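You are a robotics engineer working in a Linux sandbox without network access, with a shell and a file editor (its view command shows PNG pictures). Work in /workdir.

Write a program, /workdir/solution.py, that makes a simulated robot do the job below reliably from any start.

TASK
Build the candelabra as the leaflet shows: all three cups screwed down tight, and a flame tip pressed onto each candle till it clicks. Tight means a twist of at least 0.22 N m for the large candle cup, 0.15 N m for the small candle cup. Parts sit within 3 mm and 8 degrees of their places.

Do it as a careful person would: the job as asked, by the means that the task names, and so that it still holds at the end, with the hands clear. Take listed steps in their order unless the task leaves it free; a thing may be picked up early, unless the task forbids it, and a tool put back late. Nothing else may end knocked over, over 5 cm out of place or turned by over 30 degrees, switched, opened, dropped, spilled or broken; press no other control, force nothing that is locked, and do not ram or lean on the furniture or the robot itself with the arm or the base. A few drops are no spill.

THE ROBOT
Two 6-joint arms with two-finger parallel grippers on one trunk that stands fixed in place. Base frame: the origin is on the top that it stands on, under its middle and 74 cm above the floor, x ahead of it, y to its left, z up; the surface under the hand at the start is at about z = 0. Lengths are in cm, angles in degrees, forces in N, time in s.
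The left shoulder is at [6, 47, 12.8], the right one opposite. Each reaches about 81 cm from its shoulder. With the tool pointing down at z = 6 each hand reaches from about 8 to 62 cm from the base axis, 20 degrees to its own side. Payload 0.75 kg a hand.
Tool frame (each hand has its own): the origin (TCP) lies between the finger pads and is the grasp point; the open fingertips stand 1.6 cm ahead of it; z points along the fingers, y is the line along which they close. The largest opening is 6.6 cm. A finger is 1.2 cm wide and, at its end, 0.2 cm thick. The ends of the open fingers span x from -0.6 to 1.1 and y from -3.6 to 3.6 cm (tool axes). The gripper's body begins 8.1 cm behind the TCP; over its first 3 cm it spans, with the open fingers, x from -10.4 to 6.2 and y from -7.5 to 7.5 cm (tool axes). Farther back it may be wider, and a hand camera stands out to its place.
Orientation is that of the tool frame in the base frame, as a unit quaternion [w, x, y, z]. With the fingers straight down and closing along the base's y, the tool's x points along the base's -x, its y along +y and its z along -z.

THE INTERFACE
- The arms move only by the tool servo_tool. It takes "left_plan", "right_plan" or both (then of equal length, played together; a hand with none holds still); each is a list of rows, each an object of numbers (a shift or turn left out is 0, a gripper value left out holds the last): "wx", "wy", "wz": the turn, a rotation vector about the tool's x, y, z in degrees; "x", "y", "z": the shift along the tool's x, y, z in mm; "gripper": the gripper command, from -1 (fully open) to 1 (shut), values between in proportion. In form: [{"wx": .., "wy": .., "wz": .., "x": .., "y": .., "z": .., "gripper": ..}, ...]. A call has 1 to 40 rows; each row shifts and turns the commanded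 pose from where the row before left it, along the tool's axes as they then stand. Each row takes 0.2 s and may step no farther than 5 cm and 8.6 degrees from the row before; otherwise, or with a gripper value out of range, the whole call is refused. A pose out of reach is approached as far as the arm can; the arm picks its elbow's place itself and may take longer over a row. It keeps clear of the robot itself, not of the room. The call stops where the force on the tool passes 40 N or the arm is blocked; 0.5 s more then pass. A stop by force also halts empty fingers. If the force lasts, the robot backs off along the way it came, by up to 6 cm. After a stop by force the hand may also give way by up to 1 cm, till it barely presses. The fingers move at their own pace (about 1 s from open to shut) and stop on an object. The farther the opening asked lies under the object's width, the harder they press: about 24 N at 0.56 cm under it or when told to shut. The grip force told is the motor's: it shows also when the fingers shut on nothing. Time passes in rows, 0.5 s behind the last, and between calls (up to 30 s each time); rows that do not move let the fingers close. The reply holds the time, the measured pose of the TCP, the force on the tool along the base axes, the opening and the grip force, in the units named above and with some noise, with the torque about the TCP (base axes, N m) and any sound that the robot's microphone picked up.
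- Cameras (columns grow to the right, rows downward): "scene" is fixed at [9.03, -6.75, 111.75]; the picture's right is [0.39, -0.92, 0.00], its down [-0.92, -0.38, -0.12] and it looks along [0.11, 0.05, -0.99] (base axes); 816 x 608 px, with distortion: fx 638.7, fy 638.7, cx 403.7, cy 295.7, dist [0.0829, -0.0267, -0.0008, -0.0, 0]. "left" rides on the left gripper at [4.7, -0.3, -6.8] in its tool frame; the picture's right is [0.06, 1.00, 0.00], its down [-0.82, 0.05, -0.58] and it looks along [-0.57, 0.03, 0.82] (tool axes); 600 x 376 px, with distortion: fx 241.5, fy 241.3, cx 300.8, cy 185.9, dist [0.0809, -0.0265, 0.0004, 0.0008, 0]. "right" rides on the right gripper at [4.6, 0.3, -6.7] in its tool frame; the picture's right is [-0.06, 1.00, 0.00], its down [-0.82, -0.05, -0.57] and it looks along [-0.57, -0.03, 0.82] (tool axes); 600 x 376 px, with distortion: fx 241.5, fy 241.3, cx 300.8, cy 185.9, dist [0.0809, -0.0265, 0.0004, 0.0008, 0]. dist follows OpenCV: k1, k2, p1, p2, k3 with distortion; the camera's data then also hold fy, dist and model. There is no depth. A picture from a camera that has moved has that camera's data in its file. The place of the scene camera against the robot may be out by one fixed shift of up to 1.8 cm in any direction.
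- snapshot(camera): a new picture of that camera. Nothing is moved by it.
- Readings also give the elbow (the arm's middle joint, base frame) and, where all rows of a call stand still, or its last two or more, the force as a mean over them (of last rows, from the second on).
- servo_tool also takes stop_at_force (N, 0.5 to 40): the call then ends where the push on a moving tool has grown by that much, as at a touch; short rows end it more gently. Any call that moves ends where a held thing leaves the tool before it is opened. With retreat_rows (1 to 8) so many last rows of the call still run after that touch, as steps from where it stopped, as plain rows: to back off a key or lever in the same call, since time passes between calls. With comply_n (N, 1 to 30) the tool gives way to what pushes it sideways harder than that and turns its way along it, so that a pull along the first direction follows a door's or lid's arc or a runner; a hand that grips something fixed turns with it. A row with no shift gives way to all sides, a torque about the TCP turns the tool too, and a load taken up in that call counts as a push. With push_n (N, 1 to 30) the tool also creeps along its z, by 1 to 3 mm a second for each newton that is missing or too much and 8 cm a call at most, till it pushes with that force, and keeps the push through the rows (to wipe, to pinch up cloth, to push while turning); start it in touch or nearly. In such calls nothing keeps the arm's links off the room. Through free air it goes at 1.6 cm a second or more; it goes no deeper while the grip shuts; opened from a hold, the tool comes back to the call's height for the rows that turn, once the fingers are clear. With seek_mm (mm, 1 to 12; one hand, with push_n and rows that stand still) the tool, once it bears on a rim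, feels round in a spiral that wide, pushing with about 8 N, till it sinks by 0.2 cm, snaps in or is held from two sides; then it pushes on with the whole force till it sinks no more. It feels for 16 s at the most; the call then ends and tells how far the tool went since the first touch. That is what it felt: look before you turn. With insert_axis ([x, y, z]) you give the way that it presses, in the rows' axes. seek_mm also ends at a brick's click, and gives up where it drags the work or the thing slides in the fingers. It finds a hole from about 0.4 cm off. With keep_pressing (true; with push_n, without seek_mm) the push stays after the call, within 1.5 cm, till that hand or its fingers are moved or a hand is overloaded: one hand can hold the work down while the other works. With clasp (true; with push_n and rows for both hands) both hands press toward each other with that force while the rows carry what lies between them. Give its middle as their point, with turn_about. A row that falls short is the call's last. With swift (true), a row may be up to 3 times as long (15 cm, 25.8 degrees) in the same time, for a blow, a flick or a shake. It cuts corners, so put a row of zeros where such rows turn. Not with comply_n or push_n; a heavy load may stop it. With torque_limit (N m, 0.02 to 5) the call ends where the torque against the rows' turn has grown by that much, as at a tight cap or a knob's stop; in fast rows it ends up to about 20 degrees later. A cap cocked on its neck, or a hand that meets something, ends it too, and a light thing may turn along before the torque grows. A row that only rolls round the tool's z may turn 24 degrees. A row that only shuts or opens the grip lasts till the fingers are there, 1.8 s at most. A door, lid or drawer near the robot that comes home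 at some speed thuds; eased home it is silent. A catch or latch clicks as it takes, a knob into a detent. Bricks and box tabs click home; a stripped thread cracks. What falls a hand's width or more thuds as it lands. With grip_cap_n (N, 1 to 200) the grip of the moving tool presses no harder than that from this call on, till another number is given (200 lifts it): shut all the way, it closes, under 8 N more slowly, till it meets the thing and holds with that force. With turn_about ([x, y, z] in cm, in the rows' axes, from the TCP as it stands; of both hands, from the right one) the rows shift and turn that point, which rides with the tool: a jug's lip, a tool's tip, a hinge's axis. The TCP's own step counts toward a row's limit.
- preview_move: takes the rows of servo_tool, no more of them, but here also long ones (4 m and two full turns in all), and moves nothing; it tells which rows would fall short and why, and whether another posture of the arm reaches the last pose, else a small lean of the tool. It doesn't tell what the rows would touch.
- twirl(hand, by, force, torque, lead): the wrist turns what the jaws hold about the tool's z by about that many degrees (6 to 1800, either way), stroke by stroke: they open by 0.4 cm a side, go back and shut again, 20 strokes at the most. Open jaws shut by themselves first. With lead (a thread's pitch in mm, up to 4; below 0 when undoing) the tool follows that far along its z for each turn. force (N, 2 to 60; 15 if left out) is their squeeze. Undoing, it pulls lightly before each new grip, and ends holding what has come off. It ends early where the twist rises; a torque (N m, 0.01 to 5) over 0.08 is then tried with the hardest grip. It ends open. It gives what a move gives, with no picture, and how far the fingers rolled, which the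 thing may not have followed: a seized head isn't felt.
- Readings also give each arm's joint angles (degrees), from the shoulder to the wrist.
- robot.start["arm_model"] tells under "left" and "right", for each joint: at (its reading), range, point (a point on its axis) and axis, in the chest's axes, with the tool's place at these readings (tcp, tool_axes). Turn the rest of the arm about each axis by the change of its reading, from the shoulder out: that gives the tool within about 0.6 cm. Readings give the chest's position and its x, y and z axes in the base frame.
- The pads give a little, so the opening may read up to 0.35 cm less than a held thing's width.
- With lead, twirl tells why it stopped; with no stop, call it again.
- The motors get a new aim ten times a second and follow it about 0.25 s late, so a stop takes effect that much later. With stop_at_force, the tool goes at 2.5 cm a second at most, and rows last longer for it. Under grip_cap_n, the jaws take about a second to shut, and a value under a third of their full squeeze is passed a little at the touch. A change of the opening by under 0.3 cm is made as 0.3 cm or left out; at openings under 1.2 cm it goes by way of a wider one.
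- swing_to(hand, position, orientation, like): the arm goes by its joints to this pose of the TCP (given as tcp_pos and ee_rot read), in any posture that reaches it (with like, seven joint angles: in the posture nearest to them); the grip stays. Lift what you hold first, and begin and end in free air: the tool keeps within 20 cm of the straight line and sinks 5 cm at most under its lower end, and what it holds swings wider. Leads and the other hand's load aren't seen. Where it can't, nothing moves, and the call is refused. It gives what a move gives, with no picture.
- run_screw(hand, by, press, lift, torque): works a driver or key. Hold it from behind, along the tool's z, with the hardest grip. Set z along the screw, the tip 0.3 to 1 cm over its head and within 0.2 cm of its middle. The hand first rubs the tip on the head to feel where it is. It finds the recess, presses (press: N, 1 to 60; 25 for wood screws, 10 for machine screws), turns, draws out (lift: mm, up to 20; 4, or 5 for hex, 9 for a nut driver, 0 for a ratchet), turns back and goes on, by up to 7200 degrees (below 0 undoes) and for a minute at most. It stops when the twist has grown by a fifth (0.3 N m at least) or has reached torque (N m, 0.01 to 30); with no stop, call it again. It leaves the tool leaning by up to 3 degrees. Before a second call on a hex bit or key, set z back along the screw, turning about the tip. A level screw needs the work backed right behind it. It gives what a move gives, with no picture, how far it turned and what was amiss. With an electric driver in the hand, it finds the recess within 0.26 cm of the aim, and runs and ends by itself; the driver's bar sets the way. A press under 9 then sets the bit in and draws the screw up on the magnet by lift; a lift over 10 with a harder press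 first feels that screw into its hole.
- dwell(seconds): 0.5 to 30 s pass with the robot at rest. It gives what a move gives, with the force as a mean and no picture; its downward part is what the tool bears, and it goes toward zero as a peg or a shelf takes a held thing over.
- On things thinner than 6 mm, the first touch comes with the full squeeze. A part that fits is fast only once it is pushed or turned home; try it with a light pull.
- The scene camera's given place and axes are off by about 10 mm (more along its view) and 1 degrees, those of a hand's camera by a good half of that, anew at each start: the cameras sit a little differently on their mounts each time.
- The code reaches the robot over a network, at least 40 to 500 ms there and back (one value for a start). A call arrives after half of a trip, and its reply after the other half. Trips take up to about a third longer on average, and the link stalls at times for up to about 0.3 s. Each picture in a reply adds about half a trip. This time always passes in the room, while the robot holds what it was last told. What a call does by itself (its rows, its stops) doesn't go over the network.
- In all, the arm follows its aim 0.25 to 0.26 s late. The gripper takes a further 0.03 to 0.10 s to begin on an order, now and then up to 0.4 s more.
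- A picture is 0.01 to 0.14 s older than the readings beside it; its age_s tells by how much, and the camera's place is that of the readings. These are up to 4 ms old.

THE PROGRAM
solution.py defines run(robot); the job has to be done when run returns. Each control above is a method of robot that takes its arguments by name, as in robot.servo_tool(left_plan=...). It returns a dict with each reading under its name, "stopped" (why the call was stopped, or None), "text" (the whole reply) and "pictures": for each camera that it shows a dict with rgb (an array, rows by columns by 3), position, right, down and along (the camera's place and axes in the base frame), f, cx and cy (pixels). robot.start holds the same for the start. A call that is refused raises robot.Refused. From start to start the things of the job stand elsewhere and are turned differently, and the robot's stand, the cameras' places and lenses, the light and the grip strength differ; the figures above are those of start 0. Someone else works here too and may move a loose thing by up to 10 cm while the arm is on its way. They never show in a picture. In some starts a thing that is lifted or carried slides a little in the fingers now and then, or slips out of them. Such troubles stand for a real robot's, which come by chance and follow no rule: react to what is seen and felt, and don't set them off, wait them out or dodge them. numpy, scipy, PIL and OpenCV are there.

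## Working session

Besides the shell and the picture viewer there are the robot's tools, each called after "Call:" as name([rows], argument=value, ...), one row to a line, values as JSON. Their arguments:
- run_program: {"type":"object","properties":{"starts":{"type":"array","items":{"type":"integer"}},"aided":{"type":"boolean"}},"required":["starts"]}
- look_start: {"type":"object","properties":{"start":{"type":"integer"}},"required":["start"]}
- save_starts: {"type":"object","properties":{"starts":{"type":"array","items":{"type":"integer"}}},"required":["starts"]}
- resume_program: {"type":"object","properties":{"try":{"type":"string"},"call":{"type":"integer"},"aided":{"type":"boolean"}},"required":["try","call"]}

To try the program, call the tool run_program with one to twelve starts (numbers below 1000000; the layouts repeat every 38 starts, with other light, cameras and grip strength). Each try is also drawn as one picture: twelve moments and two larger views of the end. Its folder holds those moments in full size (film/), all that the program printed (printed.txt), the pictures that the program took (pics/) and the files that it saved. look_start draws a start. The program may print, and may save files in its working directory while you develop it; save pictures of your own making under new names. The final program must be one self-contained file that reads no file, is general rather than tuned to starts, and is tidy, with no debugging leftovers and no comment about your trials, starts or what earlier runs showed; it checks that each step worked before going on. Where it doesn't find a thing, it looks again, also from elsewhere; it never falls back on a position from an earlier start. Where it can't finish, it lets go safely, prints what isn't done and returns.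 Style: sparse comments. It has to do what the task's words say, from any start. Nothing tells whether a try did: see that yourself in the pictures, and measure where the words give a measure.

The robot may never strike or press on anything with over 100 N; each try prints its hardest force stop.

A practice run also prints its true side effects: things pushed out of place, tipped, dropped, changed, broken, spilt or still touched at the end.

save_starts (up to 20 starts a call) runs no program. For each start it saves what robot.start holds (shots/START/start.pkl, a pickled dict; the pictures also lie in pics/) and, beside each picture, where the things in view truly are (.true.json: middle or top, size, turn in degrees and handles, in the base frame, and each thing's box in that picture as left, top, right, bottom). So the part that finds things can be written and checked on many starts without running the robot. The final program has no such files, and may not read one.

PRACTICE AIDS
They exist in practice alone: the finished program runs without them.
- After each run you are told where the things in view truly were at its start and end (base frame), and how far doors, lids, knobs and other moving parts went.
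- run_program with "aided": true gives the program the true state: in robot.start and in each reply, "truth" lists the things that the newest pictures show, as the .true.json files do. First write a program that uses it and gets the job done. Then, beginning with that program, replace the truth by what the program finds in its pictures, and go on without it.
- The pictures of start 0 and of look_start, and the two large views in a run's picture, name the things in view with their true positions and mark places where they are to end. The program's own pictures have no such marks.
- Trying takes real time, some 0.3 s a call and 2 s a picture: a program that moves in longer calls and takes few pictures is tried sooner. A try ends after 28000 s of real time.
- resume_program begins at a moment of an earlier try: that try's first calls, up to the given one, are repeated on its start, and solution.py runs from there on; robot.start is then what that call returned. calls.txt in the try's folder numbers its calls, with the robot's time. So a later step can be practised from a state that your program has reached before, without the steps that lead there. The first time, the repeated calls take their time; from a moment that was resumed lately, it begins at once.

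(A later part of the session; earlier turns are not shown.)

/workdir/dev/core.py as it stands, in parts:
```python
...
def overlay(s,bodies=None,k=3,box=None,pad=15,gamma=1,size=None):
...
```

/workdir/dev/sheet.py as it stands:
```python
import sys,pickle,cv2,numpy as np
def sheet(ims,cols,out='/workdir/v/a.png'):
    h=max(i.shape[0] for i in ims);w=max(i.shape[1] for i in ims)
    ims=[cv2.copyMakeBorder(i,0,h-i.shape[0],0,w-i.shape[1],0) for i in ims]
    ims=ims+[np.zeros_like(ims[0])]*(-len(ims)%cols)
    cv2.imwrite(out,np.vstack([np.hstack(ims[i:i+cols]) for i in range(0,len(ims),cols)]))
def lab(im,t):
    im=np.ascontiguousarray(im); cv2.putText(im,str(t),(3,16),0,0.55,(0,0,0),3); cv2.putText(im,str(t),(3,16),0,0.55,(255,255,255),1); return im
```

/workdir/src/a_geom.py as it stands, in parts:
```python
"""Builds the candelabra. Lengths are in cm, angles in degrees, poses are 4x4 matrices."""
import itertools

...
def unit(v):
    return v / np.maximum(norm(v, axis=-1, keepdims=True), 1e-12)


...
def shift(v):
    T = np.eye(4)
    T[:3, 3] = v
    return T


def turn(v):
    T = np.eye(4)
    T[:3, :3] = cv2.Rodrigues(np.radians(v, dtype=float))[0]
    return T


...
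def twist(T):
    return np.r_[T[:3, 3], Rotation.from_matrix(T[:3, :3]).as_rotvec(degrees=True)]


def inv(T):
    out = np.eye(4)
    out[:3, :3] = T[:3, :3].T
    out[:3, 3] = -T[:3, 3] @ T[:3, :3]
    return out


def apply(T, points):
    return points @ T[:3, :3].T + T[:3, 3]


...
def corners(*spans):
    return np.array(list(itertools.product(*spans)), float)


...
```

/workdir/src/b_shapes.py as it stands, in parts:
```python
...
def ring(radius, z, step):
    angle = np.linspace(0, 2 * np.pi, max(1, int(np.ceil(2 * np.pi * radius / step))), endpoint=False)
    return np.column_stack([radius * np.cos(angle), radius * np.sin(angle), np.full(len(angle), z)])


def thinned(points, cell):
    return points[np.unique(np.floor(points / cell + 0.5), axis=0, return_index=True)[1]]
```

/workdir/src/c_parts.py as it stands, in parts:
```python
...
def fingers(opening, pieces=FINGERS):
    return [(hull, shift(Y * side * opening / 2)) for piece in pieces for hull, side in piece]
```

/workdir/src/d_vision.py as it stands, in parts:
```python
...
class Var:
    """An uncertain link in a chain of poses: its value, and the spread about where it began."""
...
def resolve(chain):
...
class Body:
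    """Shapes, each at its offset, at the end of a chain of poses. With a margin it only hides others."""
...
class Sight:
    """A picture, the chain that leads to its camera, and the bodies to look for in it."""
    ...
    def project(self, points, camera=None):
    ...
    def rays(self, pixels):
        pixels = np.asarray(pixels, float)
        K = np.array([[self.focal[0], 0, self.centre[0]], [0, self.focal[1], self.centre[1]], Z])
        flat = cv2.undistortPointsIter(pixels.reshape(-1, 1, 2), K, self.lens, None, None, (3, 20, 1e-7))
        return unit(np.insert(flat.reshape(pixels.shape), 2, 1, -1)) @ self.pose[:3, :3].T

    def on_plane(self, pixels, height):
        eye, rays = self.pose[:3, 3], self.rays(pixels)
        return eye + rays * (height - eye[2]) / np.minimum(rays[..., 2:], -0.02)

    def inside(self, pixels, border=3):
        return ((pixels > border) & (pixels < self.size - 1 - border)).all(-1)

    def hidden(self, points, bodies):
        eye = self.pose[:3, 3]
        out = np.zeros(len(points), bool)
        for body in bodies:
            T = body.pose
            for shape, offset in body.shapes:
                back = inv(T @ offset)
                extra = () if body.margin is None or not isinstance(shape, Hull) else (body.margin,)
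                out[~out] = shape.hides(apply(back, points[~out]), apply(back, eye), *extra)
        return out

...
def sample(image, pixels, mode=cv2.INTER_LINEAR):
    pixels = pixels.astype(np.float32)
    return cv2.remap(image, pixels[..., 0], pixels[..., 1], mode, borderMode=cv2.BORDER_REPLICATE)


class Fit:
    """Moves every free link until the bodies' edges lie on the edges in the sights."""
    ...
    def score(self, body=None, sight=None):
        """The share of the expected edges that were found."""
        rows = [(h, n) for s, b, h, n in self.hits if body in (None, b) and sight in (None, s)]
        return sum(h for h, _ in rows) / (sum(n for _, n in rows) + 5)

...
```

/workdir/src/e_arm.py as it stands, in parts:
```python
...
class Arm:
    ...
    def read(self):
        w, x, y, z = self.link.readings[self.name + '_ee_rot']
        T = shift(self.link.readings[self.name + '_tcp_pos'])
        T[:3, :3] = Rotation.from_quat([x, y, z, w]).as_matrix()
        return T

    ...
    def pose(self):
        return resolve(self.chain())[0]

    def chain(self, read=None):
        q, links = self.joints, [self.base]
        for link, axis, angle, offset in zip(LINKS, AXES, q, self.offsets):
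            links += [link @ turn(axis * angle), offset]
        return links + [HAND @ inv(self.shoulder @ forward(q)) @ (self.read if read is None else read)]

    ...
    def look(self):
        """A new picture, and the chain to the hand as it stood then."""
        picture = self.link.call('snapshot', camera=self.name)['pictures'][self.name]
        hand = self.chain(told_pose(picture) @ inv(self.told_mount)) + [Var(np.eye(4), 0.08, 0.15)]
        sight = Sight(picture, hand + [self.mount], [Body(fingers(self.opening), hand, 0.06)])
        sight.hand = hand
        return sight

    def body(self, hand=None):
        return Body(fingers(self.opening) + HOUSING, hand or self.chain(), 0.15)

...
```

View /workdir/v/a.png

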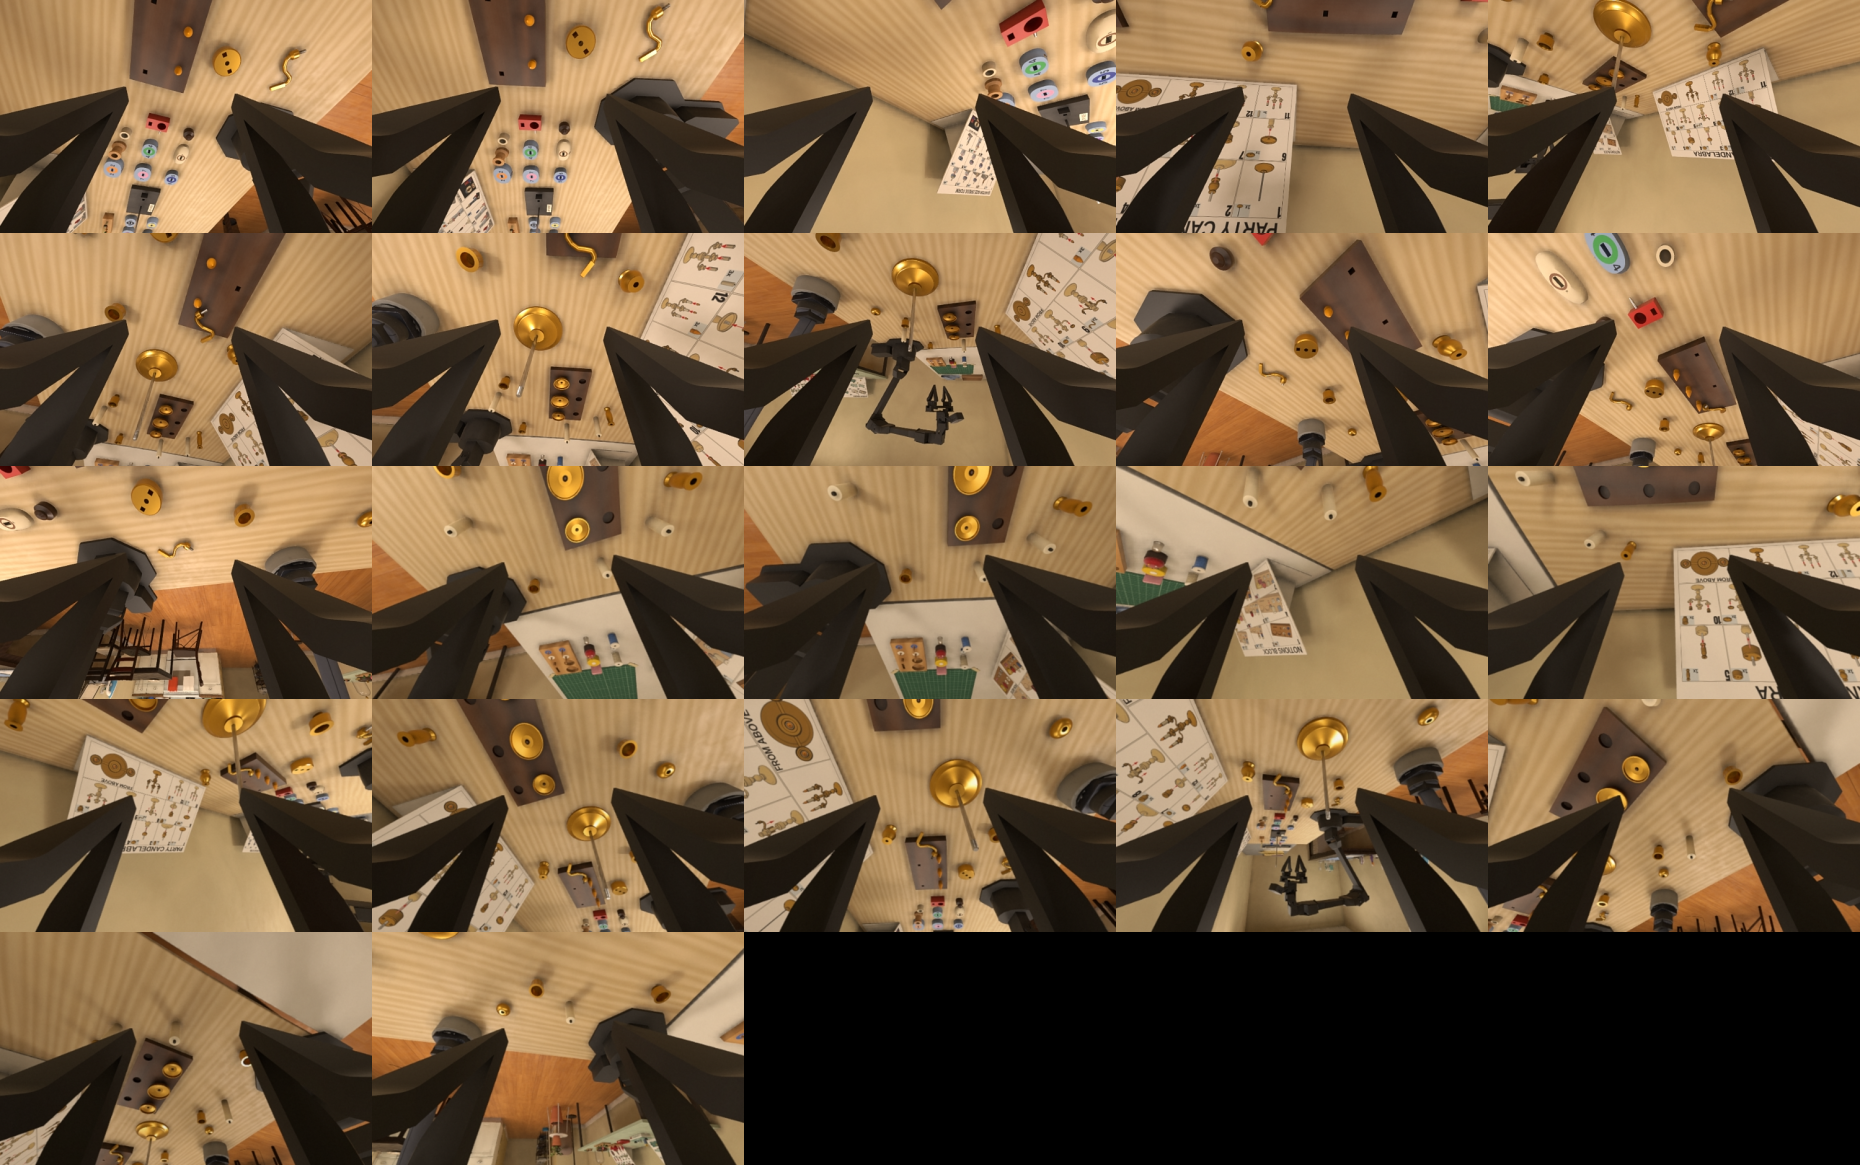

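View /workdir/start0/pics/000_scene.png

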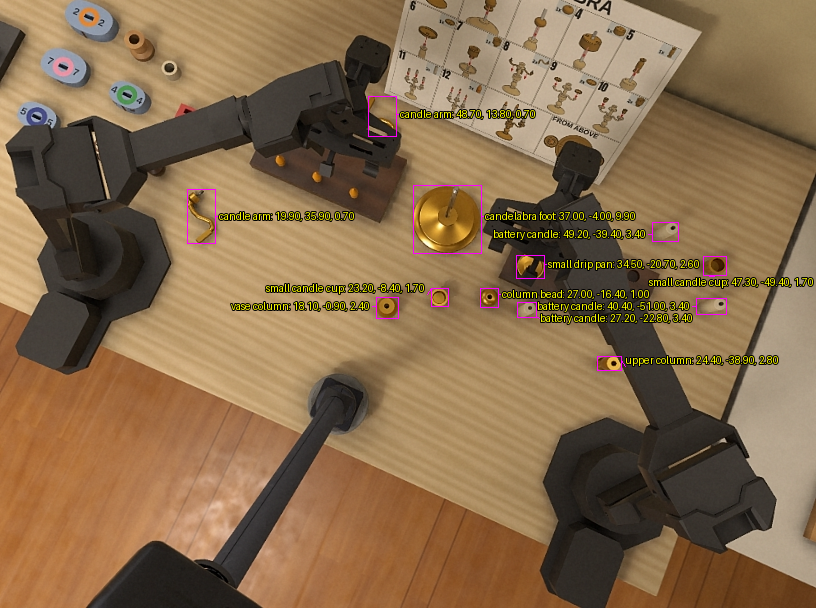

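```bash
cd /workdir; cat > dev/replay.py <<'EOF'
import sys; sys.path.insert(0,'/workdir/dev')
from core import *
class FakeLink:
    def __init__(s,start): s.readings=start; s.entry=None
    def call(s,name,**k): return {'pictures':{s.entry['cam']:s.entry['pic']}}
def load(run,n=None):
    d=pickle.load(open(f'/workdir/runs/{run}/log.pkl','rb')); link=FakeLink(d['start'])
    arms={'left':Arm(link,'left',1),'right':Arm(link,'right',-1)}; S=[]
    for e in d['log'][:n]:
        link.entry=e; link.readings=e['state']; s=arms[e['cam']].look(); s.arm=arms[e['cam']]; s.entry=e
        o=arms['right' if e['cam']=='left' else 'left']; s.bodies.append(o.body()); S.append(s)
    return d,arms,S
RUNS=['012_start%d'%k for k in (3,10,18,27,32,39)]
EOF
cat > dev/t13.py <<'EOF'
from replay import *
rows=[]
for run in RUNS:
    d,arms,S=load(run,22); row=[]
    for k in (0,5,6,11,16):
        s=S[k]; L=np.log(s.smooth+4)
        g=np.stack(np.meshgrid(np.arange(5,50,1.),np.arange(-50,42,1.),[0.]),-1).reshape(-1,3)
        u=s.project(g); ok=s.inside(u)&((g-s.pose[:3,3])@s.pose[:3,2]>1); ok[ok]=~s.hidden(g[ok],s.bodies)
        c=sample(L,u[ok][None])[0]; t=np.median(c,0); D=L-t
        print(run,k,ok.sum(),np.exp(t))
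        im=np.stack([128+200*(D[...,2]-D[...,1]),128+60*D[...,1],128+400*(D[...,0]-D[...,1])],-1).clip(0,255).astype(np.uint8)
        row.append(cv2.resize(im,None,fx=.62,fy=.62,interpolation=cv2.INTER_AREA))
    rows.append(np.hstack(row))
cv2.imwrite('/workdir/v/a.png',np.vstack(rows))
EOF
cd dev; python t13.py
```

```text
012_start3 0 830 [212.79 166.42 116.12]
012_start3 5 2786 [175.69 134.1   88.54]
012_start3 6 2599 [177.12 134.91  88.71]
012_start3 11 1099 [251.03 204.19 138.08]
012_start3 16 2482 [257.53 227.84 158.74]
012_start10 0 825 [166.74 135.16  94.27]
012_start10 5 2854 [158.42 124.99  85.29]
012_start10 6 2638 [166.   132.08  89.09]
012_start10 11 1093 [183.2  148.63 103.39]
012_start10 16 2506 [171.7  139.8   97.72]
012_start18 0 827 [206.86 164.53 113.87]
012_start18 5 2871 [177.2  137.39  90.9 ]
012_start18 6 2650 [193.93 150.7   99.54]
012_start18 11 1099 [187.01 148.64  97.64]
012_start18 16 2508 [172.66 137.12  91.21]
012_start27 0 816 [203.54 157.76 103.6 ]
012_start27 5 2816 [170.84 128.5   80.59]
012_start27 6 2624 [161.52 120.86  75.08]
012_start27 11 1082 [183.35 144.71  95.53]
012_start27 16 2511 [168.19 132.23  88.28]
012_start32 0 831 [205.52 170.13 120.7 ]
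012_start32 5 2817 [165.22 134.93  91.86]
012_start32 6 2634 [161.3  130.88  88.53]
012_start32 11 1108 [170.42 137.34  91.85]
012_start32 16 2454 [176.26 143.48  98.55]
012_start39 0 808 [201.18 161.33 111.23]
012_start39 5 2835 [178.89 141.65  94.46]
012_start39 6 2634 [182.5  144.57  96.63]
012_start39 11 1109 [180.02 143.91  96.13]
012_start39 16 2465 [162.21 128.72  85.8 ]
```

View /workdir/v/a.png

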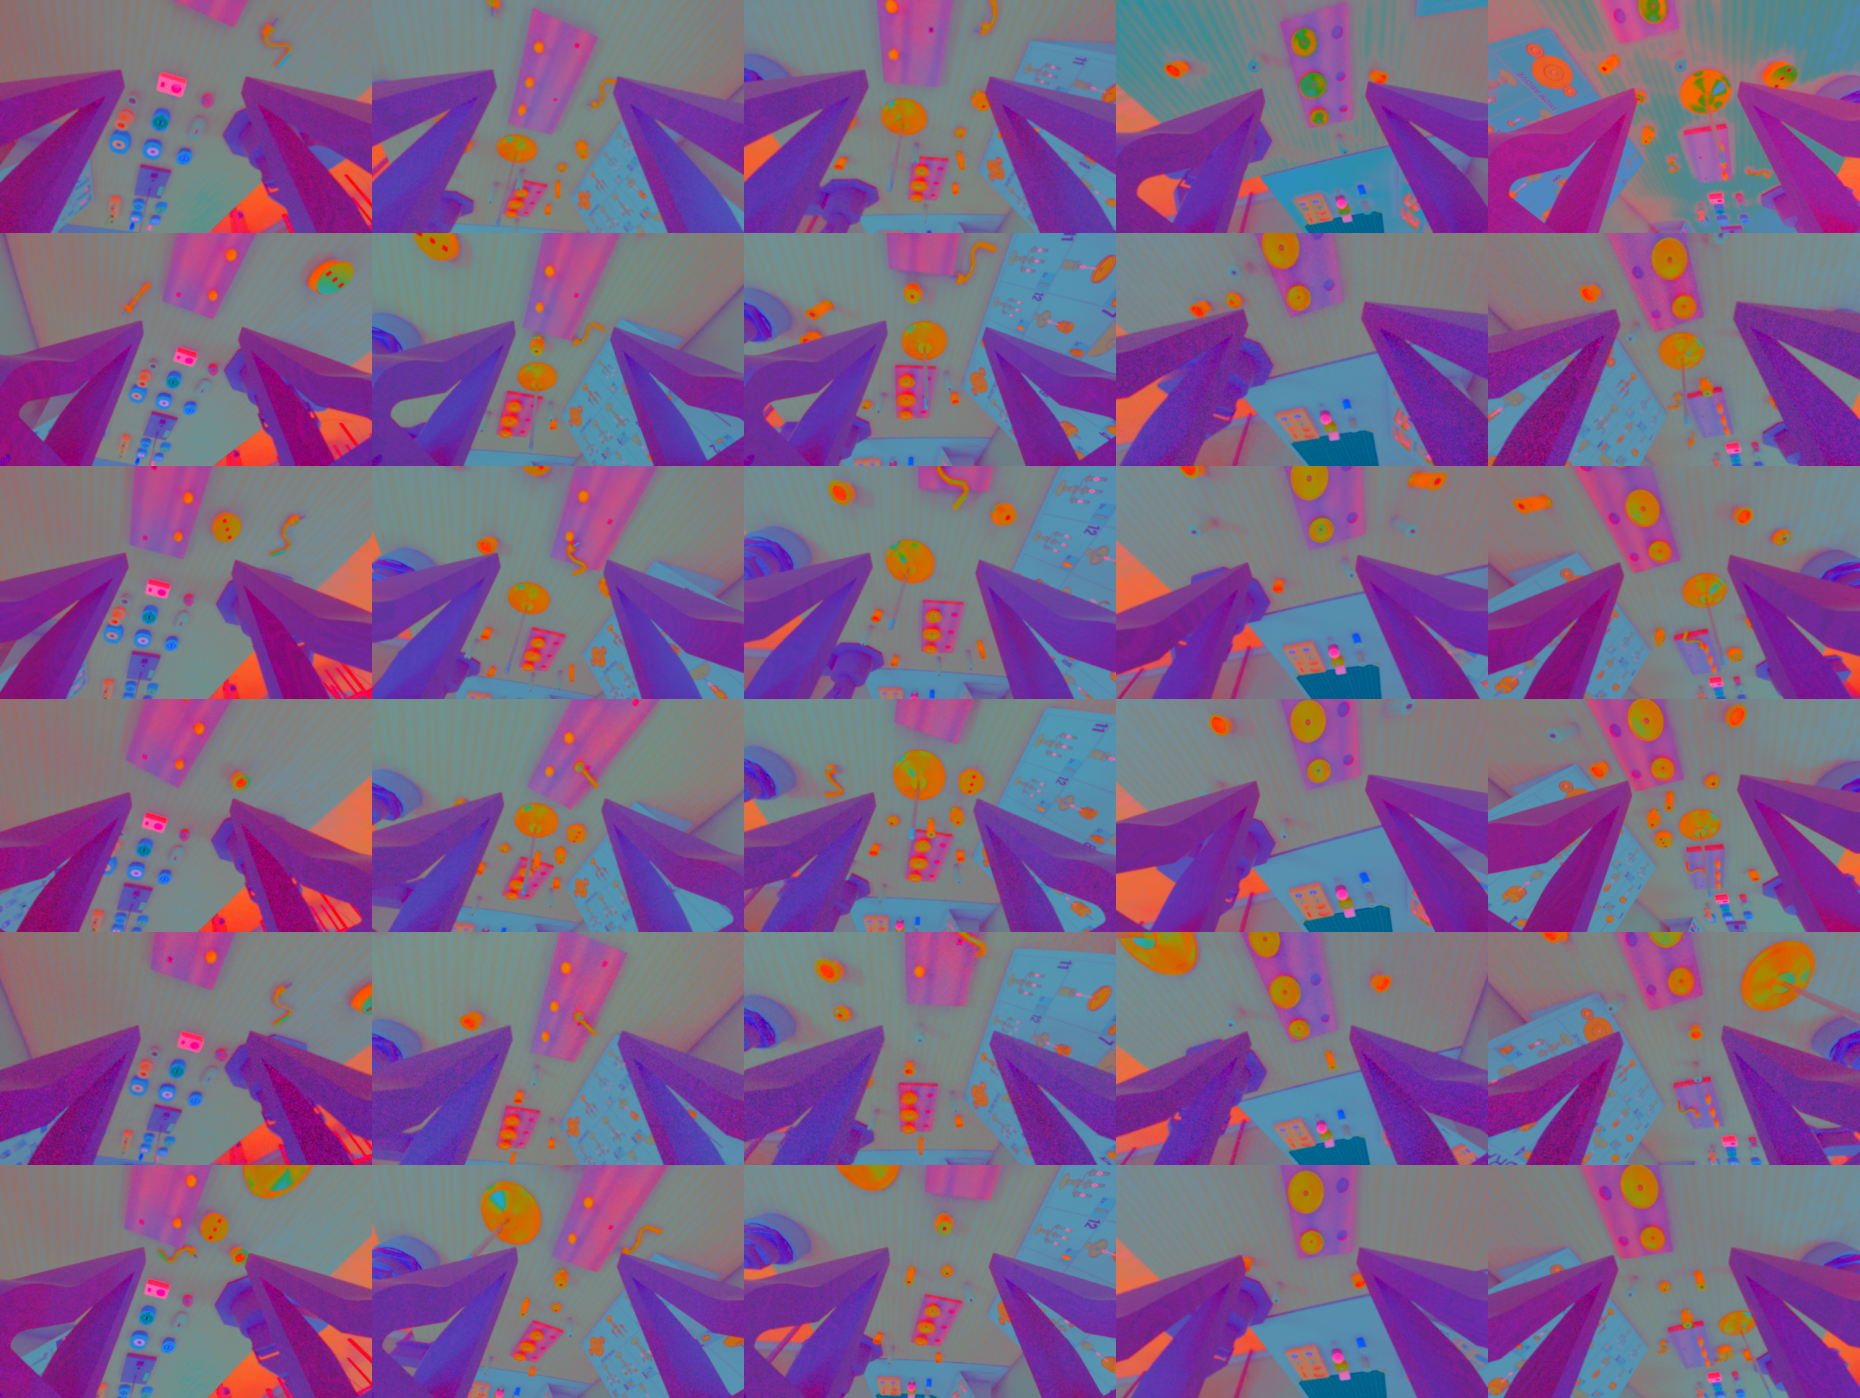

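```bash
cd /workdir/dev; cat > t14.py <<'EOF'
from replay import *
ims=[]
for run in RUNS:
    d,arms,S=load(run,22); n=0
    C=[t['centre'] for t in d['start']['truth'] if t['name']=='battery candle']
    for s in S[11:]:
        for c in C:
            c=np.array(c); u=s.project(c)
            if s.inside(u,25) and norm(c-s.pose[:3,3])<38 and (c-s.pose[:3,3])@s.pose[:3,2]>1 and not s.hidden(c[None],s.bodies)[0] and n<6:
                n+=1; x,y=u.astype(int); sl=np.s_[max(0,y-50):y+50,max(0,x-50):x+50]
                L=np.log(s.smooth+4); D=(L[...,2]-(L[...,1]+L[...,0])/2)[sl]; D=D-np.median(D)
                a=cv2.resize(s.rgb[sl][...,::-1],(150,150)); b=cv2.resize(np.dstack([(128+500*D).clip(0,255).astype(np.uint8)]*3),(150,150))
                ims.append(np.hstack([a,b]))
sheet(ims,6)
EOF
python t14.py
```

```text
(no output)
```

View /workdir/v/a.png

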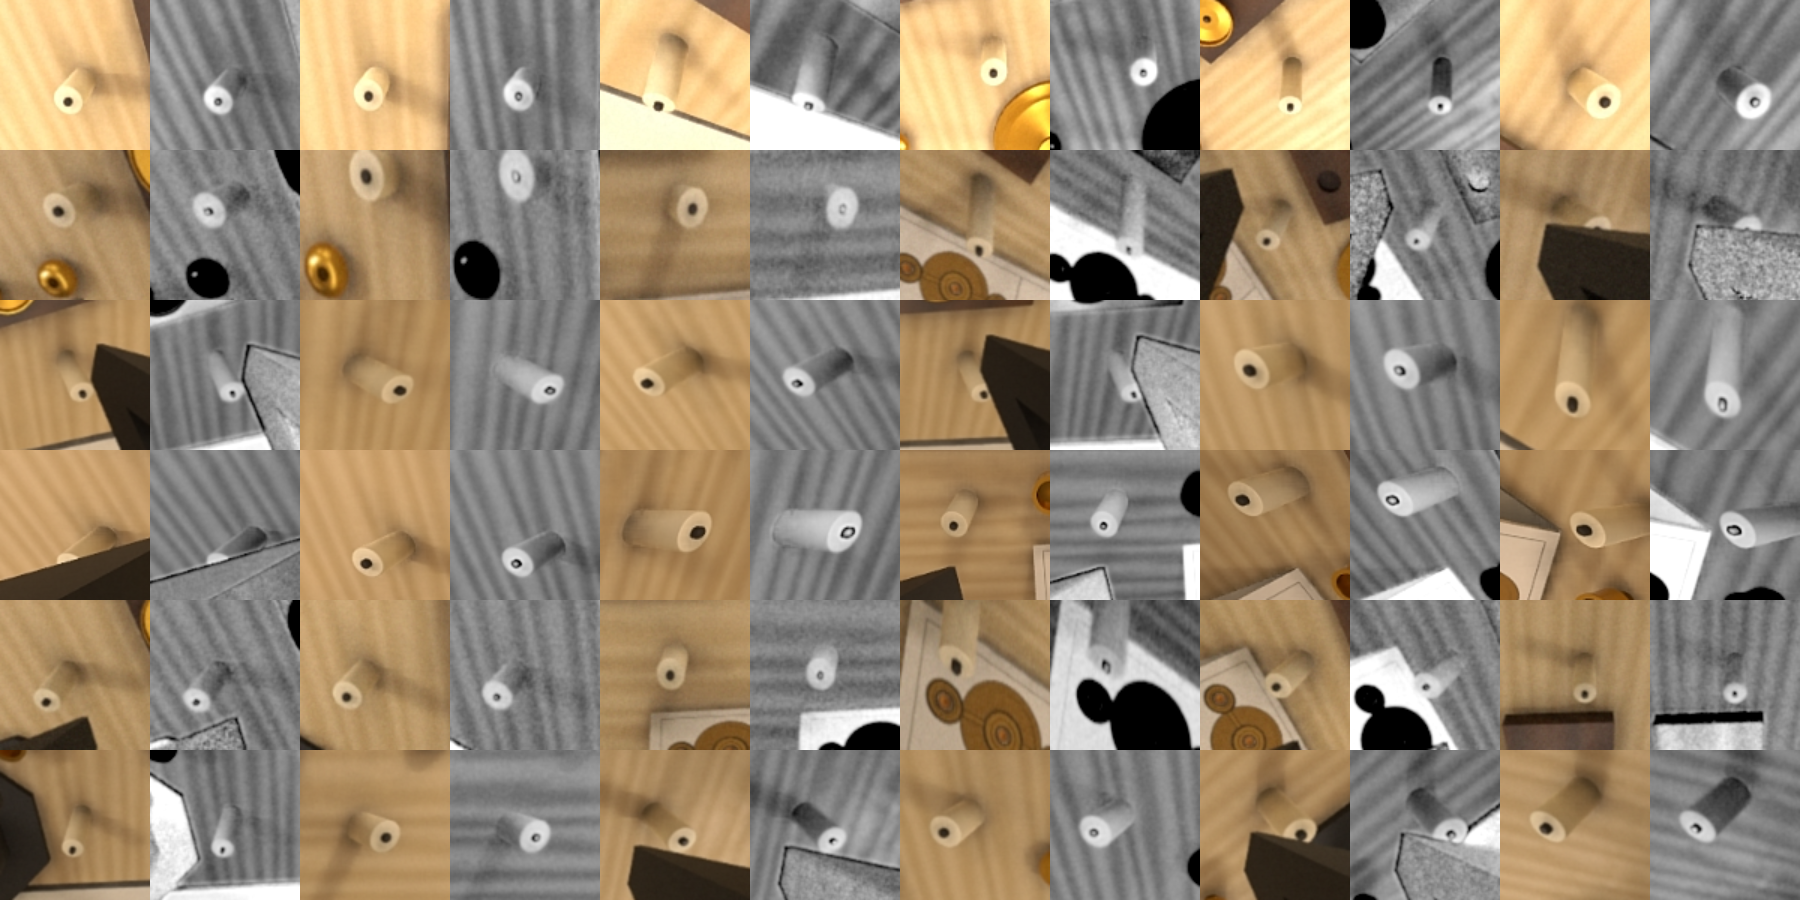

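```bash
cd /workdir; cat > src/g_find.py <<'EOF'
# ---------------------------------------------------------------- finding the parts

RACK = 2.1
COMPASS = ring(1, 0, np.pi / 8)[:, :2]
CENTRES = {kind: (cloud.min(0) + cloud.max(0)) / 2 for kind, cloud in CLOUDS.items()}
BRASSWORK = [kind for kind in SHAPES if kind not in ('foot', 'candle')]


class Part:
    def __init__(self, kind, pose):
        self.kind = kind
        self.lay(pose)

    def lay(self, pose, spread=1.5):
        """The part lies loose; one that stands on the table or a rack can only shift and spin."""
        centre = apply(pose, CENTRES[self.kind])
        low = apply(pose, CLOUDS[self.kind])[:, 2].min()
        steady = abs(pose[2, 2]) > 0.9999 and self.kind != 'arm'
        rise, lean = (0.02 if abs(low) < 0.01 else 0.15, 0.2) if steady else (0.4, 20)
        self.chain = [Var(shift(centre), (spread, spread, rise), (lean, lean, 30)), shift(-centre) @ pose]

    @property
    def pose(self):
        return resolve(self.chain)[0]

    @property
    def centre(self):
        return apply(self.pose, CENTRES[self.kind])

    def cloud(self):
        return apply(self.pose, CLOUDS[self.kind])

    def body(self, margin=None):
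        return Body(SHAPES[self.kind], self.chain, margin)


class Spot:
    """A patch of a picture that may be a part."""

    def __init__(self, sight, pixels, height, clipped):
        self.sight, self.pixels, self.clipped = sight, pixels, clipped
        self.middle = (pixels.min(0) + pixels.max(0)) / 2
        self.place = sight.on_plane(self.middle, height)
        ray = self.place - sight.pose[:3, 3]
        self.far, self.steep = norm(ray), -unit(ray)[2]
        self.scale = ray @ sight.pose[:3, 2] / sight.focal[0]
        self.area = len(pixels) * self.scale ** 3 * sight.focal[0] / self.far
        self.worth = self.steep / self.far * (0.3 if clipped else 1)

    def usable(self):
        return self.steep > 0.45 and self.far < 55 and -6 < self.place[0] < 70 and -66 < self.place[1] < 56


def table_colour(sights):
    samples, grid = [], corners(range(6, 50, 2), range(-50, 42, 2), [0])
    for sight in sights:
        seen = grid[sight.sees(grid)]
        samples += list(sample(sight.smooth, sight.project(seen)[None])[0]) if len(seen) else []
    return np.median(np.log(np.array(samples) + 4), 0)


def tints(sight):
    """How much brighter, redder and bluer than the table each pixel is."""
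    red, green, blue = np.moveaxis(np.log(sight.smooth + 4) - sight.table, 2, 0)
    return green, red - green, blue - green


def covered(sight, bodies, grow):
    mask, camera = np.zeros(sight.rgb.shape[:2], np.uint8), sight.pose
    for body in bodies:
        T = body.pose
        for shape, offset in body.shapes:
            points = apply(T @ offset, shape.cloud)
            points = points[unit(points - camera[:3, 3]) @ camera[:3, 2] > 0.3]
            if len(points) > 2:
                cv2.fillConvexPoly(mask, cv2.convexHull(sight.project(points, camera).round().astype(np.int32)), 1)
    return cv2.dilate(mask, np.ones((2 * grow + 1,) * 2, np.uint8)) > 0


def patches(mask):
    labels, _ = ndimage.label(mask, np.ones((3, 3)))
    return [np.argwhere(labels[box] == k + 1)[:, ::-1] + [box[1].start, box[0].start]
            for k, box in enumerate(ndimage.find_objects(labels))]


def brass_mask(sight):
    bright, red, blue = tints(sight)
    mask = (blue < -0.27) & (bright > -1.5) & (red < 0.12 - 0.45 * blue)
    return ndimage.binary_fill_holes(cv2.morphologyEx(mask.astype(np.uint8), cv2.MORPH_CLOSE, np.ones((3, 3))))


def brass_spots(sight, known=()):
    blocked = covered(sight, [b for b in sight.bodies if b.margin is not None] + [p.body() for p in known], 2)
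    mask = brass_mask(sight) & ~blocked
    blocked[[0, -1]] = blocked[:, [0, -1]] = True
    sight.astray = ndimage.distance_transform_edt(~(mask | blocked)).astype(np.float32)
    beside = ndimage.binary_dilation(blocked)
    spots = [Spot(sight, P, 2.0, beside[P[:, 1], P[:, 0]].any()) for P in patches(mask) if len(P) > 25]
    return [spot for spot in spots if spot.usable() and 0.9 < spot.area < 160]


def wick_spots(sight, known=()):
    """Small black dots on ivory, as the pin on a candle's top."""
    bright, _, blue = tints(sight)
    around = cv2.morphologyEx(bright, cv2.MORPH_CLOSE, np.ones((15, 15)))
    blocked = covered(sight, [b for b in sight.bodies if b.margin is not None] + [p.body() for p in known], 1)
    spots = []
    for P in patches((around - bright > 0.45) & ~blocked):
        if 3 < len(P) < 250:
            spot = Spot(sight, P, 6.5, False)
            if spot.usable() and 0.08 < spot.area < 0.8:
                rim = sight.project(ring(0.75, -0.4, 0.3) + spot.place)[None]
                if np.percentile(sample(blue, rim), 30) > -0.02 and np.percentile(sample(bright, rim), 30) > -0.45:
                    spots.append(spot)
    return spots


def grouped(spots, radius):
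    """Spots from different sights that lie on one thing, the best first."""
    groups = []
    for spot in sorted(spots, key=lambda s: -s.worth):
        home = next((g for g in groups if norm(g[0].place - spot.place) < radius), None)
        if home is None:
            groups.append([spot])
        elif all(other.sight is not spot.sight for other in home):
            home.append(spot)
    return groups


def attitudes(kind):
    if kind != 'arm':
        return [np.eye(4), turn(X * 180)] + [turn(Z * a) @ turn(X * 90) for a in range(0, 360, 20)]
    return [turn(Z * a) @ turn(Y * pitch) @ turn(X * roll) for a in range(0, 360, 20)
            for pitch in (-30, 0, 30) for roll in range(0, 360, 45)]


def guesses(kind, spots):
    """Poses of a part, each with how badly it matches the outlines of the spots, in cm."""
    cloud = thinned(CLOUDS[kind], 0.6 if kind == 'arm' else 0.5)
    turns = np.array(attitudes(kind) * 2)
    points = np.einsum('nij,mj->nmi', turns[:, :3, :3], cloud)
    floor = np.repeat([0, RACK], len(turns) // 2)
    middle = (points.min(1) + points.max(1)) / 2
    height = floor + middle[:, 2] - points[..., 2].min(1)
    eye, ray = spots[0].sight.pose[:3, 3], spots[0].sight.rays(spots[0].middle)
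    turns[:, :3, 3] = eye + ray * ((height - eye[2]) / ray[2])[:, None] - middle
    misses = []
    for spot in spots:
        pixels = spot.sight.project(points + turns[:, None, :3, 3])
        slip = (spot.middle - (pixels.min(1) + pixels.max(1)) / 2) * (not spot.clipped)
        pixels += slip[:, None]
        excess = (pixels @ COMPASS.T).max(1) - (spot.pixels @ COMPASS.T).max(0)
        excess = abs(excess.clip(None, 0) if spot.clipped else excess)
        miss = excess.mean(1) + 2 * sample(spot.sight.astray, pixels).mean(1) + 0.15 * norm(slip, axis=1)
        misses.append(np.minimum(miss * spot.scale, 0.8))
    return list(zip(np.mean(misses, 0), turns))


def settle(part, sights, reaches=(7, 5, 4, 3, 2, 1.5, 1.5), others=()):
    """Fits one part in some sights and tells how well it matches."""
    body = part.body()
    views = [sight.showing([body] + [other.body(0) for other in others]) for sight in sights]
    if part.kind == 'hub' and abs(part.pose[2, 2]) > 0.9:
        part.chain[-1] = part.chain[-1] @ turn(Z * socket_bearing(part.pose, sights))
    return Fit(views, reaches).score()


def socket_bearing(pose, sights):
    angles = np.arange(-90, 90, 4)
    holes = np.array([apply(pose @ turn(Z * a), corners((-SOCKET, SOCKET), (-0.2, 0.2), [2.75])) for a in angles])
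    return angles[sum(np.log(sample(s.smooth, s.project(holes)) + 4).sum((1, 2)) for s in sights).argmin()]


def candidates(sights, kinds, known=()):
    """For each unexplained thing in the sights, the parts it could be, with their scores."""
    found = []
    if 'candle' in kinds:
        for group in grouped([spot for sight in sights for spot in wick_spots(sight, known)], 1.5):
            part = Part('candle', shift(group[0].place * [1, 1, 0]))
            found.append([(settle(part, best_views(sights, part.centre)), part)])
    kinds = [kind for kind in kinds if kind in BRASSWORK]
    for group in grouped([spot for sight in sights for spot in brass_spots(sight, known)] if kinds else [], 3.2):
        options = [(miss, kind, T) for kind in kinds for miss, T in guesses(kind, group[:4])]
        options.sort(key=lambda option: option[0])
        row = []
        for miss, kind, T in options[:4]:
            if miss < min(0.55, options[0][0] + 0.12):
                part = Part(kind, T)
                row.append((settle(part, best_views(sights, part.centre)) - 0.5 * miss, part))
        found.append(row)
    return found


def best_views(sights, point, count=4):
    views = [s for s in sights if s.sees(point + corners((-1, 1), (-1, 1), [0])).all()]
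    return sorted(views, key=lambda s: norm(s.pose[:3, 3] - point))[:count]
EOF
python - <<'EOF'
import re
p='/workdir/src/d_vision.py'; s=open(p).read()
s=s.replace('''    def hidden(self, points, bodies):''','''    def sees(self, points):
        camera = self.pose
        seen = self.inside(self.project(points, camera)) & (unit(points - camera[:3, 3]) @ camera[:3, 2] > 0.4)
        seen[seen] = ~self.hidden(points[seen], [body for body in self.bodies if body.margin is not None])
        return seen

    def showing(self, bodies):
        view = copy.copy(self)
        view.bodies = self.bodies + list(bodies)
        return view

    def hidden(self, points, bodies):''')
open(p,'w').write(s)
p='/workdir/src/a_geom.py'; s=open(p).read()
s=s.replace('import itertools','import copy\nimport itertools')
open(p,'w').write(s)
EOF
cat > dev/t15.py <<'EOF'
from replay import *
def truthpose(t):
    return np.array(t['centre'])
for run in RUNS:
    d,arms,S=load(run,22); t0=time.time()
    tr={}
    for e in [d['start']]+d['log']:
        for t in e['truth'] or []:
            if t['name'] in KIND: tr[(KIND[t['name']],round(t['centre'][0]/2),round(t['centre'][1]/2))]=t
    for a in arms.values():
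        mine=[s for s in S if s.arm is a]; s=mine[0]
        op=s.entry['state'][a.name+'_gripper_width']
        V=[Sight(s.entry['pic'],[a.mount],[Body(fingers(op,FINGERS[:1]),[]),Body(fingers(op,FINGERS[1:]),[],.05)]) for s in mine[:1]]
        f=Fit(V,(60,50,40,30,20,15,10,8,6,5,4,3,2,2)); print(run,a.name,'mount',twist(inv(a.told_mount)@a.mount.T),round(f.score(),2))
        tb=table_colour(mine)
        for s in mine: s.table=tb
    spots=[p for s in S for p in brass_spots(s) if p.area>55 and p.place[0]<50]
    G=grouped(spots,7); print([ (len(g),g[0].place,[round(p.area) for p in g]) for g in G])
    print([t['centre'] for k,t in tr.items() if k[0]=='foot'],time.time()-t0)
EOF
cd dev; python t15.py
```

```text
012_start3 left mount [ 0.27  0.61  1.01 -0.38 -0.09  0.3 ] 0.73
012_start3 right mount [-0.79  0.29 -0.22 -0.03 -0.07  0.1 ] 0.75
[(7, array([ 27.05, -11.83,   2.  ]), [91, 82, 69, 73, 71, 107, 57])]
[[28.1, -9.5, 9.9]] 0.7483959197998047
012_start10 left mount [-0.42  0.02 -0.94  0.15 -0.04 -0.57] 0.73
012_start10 right mount [ 0.    0.52  0.85 -0.18 -0.06 -0.12] 0.72
[(8, array([34.53, -5.75,  2.  ]), [99, 88, 83, 62, 77, 80, 70, 75])]
[[34.4, -5.1, 9.9]] 0.6994631290435791
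012_start18 left mount [ 0.35 -0.11 -0.13  0.17 -0.13 -0.36] 0.71
012_start18 right mount [ 0.1  -0.4   0.04 -0.09 -0.17  0.61] 0.62
[(8, array([28.68, -2.7 ,  2.  ]), [93, 87, 79, 77, 70, 75, 67, 79])]
[[28.2, -1.6, 9.9]] 0.6457483768463135
012_start27 left mount [ 0.31 -0.47 -0.71 -0.12  0.28 -0.06] 0.69
012_start27 right mount [-0.42  0.41  0.26 -0.24 -0.07 -0.45] 0.77
[(6, array([31.77,  4.78,  2.  ]), [94, 88, 80, 80, 73, 74]), (2, array([30.53, -2.5 ,  2.  ]), [69, 61])]
[[32.2, 2.9, 9.9]] 0.6629600524902344
012_start32 left mount [-0.45 -0.34  0.16  0.03  0.    0.09] 0.68
012_start32 right mount [ 0.14 -0.5  -0.45 -0.15 -0.25 -0.04] 0.68
[(5, array([ 12.  , -17.63,   2.  ]), [107, 93, 74, 57, 61])]
[[13.2, -16.8, 9.9]] 0.627953290939331
012_start39 left mount [-1.06 -0.05  0.88 -0.22  0.89 -1.19] 0.63
012_start39 right mount [ 0.09 -0.07  0.66 -0.04 -0.23  0.39] 0.7
[(6, array([21.07, 19.15,  2.  ]), [89, 61, 71, 69, 88, 56])]
[[20.3, 17.1, 9.9]] 0.6472275257110596
```

```bash
cd /workdir/dev; cat > t16.py <<'EOF'
from replay import *
ims=[]
for run in RUNS:
    d,arms,S=load(run,22)
    for a in arms.values():
        mine=[s for s in S if s.arm is a]; out=[]
        for s in mine[:8]:
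            op=s.entry['state'][a.name+'_gripper_width']; a.mount.T=a.told_mount
            V=[Sight(s.entry['pic'],[a.mount],[Body(fingers(op,FINGERS[:1]),[]),Body(fingers(op,FINGERS[1:]),[],.05)])]
            f=Fit(V,(60,50,40,30,20,15,10,8,6,5,4,3,2,2)); out.append(np.r_[twist(inv(a.told_mount)@a.mount.T),f.score(),op])
            if s is mine[0] and run[-2:] in('39','18'): ims.append(overlay(V[0],k=1.5,box=(0,0,600,376),gamma=.6))
        out=np.array(out); print(run,a.name,np.median(out,0),out.std(0))
sheet(ims,2)
EOF
python t16.py
```

```text
012_start3 left [ 0.26  0.61  1.01 -0.38 -0.05  0.31  0.82  6.6 ] [0.   0.01 0.   0.04 0.02 0.02 0.05 0.  ]
012_start3 right [-0.77  0.29 -0.21 -0.02 -0.19  0.09  0.82  6.6 ] [0.01 0.   0.01 0.02 0.05 0.02 0.03 0.  ]
012_start10 left [-0.42  0.02 -0.95  0.14 -0.05 -0.58  0.83  6.6 ] [0.   0.   0.01 0.01 0.02 0.03 0.04 0.  ]
012_start10 right [ 0.02  0.52  0.86 -0.18 -0.11 -0.13  0.81  6.6 ] [0.04 0.04 0.11 0.02 0.05 0.08 0.08 0.  ]
012_start18 left [ 0.35 -0.1  -0.13  0.17 -0.16 -0.37  0.81  6.61] [0.   0.   0.   0.01 0.02 0.02 0.04 0.  ]
012_start18 right [ 0.09 -0.41  0.04 -0.12 -0.14  0.63  0.81  6.61] [0.16 0.12 0.4  0.11 0.29 0.53 0.11 0.  ]
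012_start27 left [ 0.3  -0.47 -0.71 -0.1   0.32 -0.07  0.82  6.6 ] [0.   0.   0.01 0.01 0.02 0.02 0.06 0.  ]
012_start27 right [-0.42  0.41  0.26 -0.24 -0.08 -0.45  0.82  6.6 ] [0.   0.   0.   0.01 0.01 0.   0.04 0.  ]
012_start32 left [-0.43 -0.34  0.15  0.   -0.09  0.09  0.81  6.61] [0.01 0.   0.01 0.02 0.04 0.03 0.06 0.  ]
012_start32 right [ 0.13 -0.5  -0.45 -0.15 -0.21 -0.04  0.83  6.61] [0.15 0.07 0.3  0.02 0.25 0.46 0.1  0.  ]
012_start39 left [-0.64  0.34 -0.41 -0.08  0.17  0.    0.83  6.61] [0.15 0.14 0.46 0.05 0.25 0.43 0.08 0.  ]
012_start39 right [ 0.09 -0.08  0.67 -0.07 -0.22  0.41  0.82  6.61] [0.09 0.08 0.28 0.03 0.02 0.11 0.13 0.  ]
```

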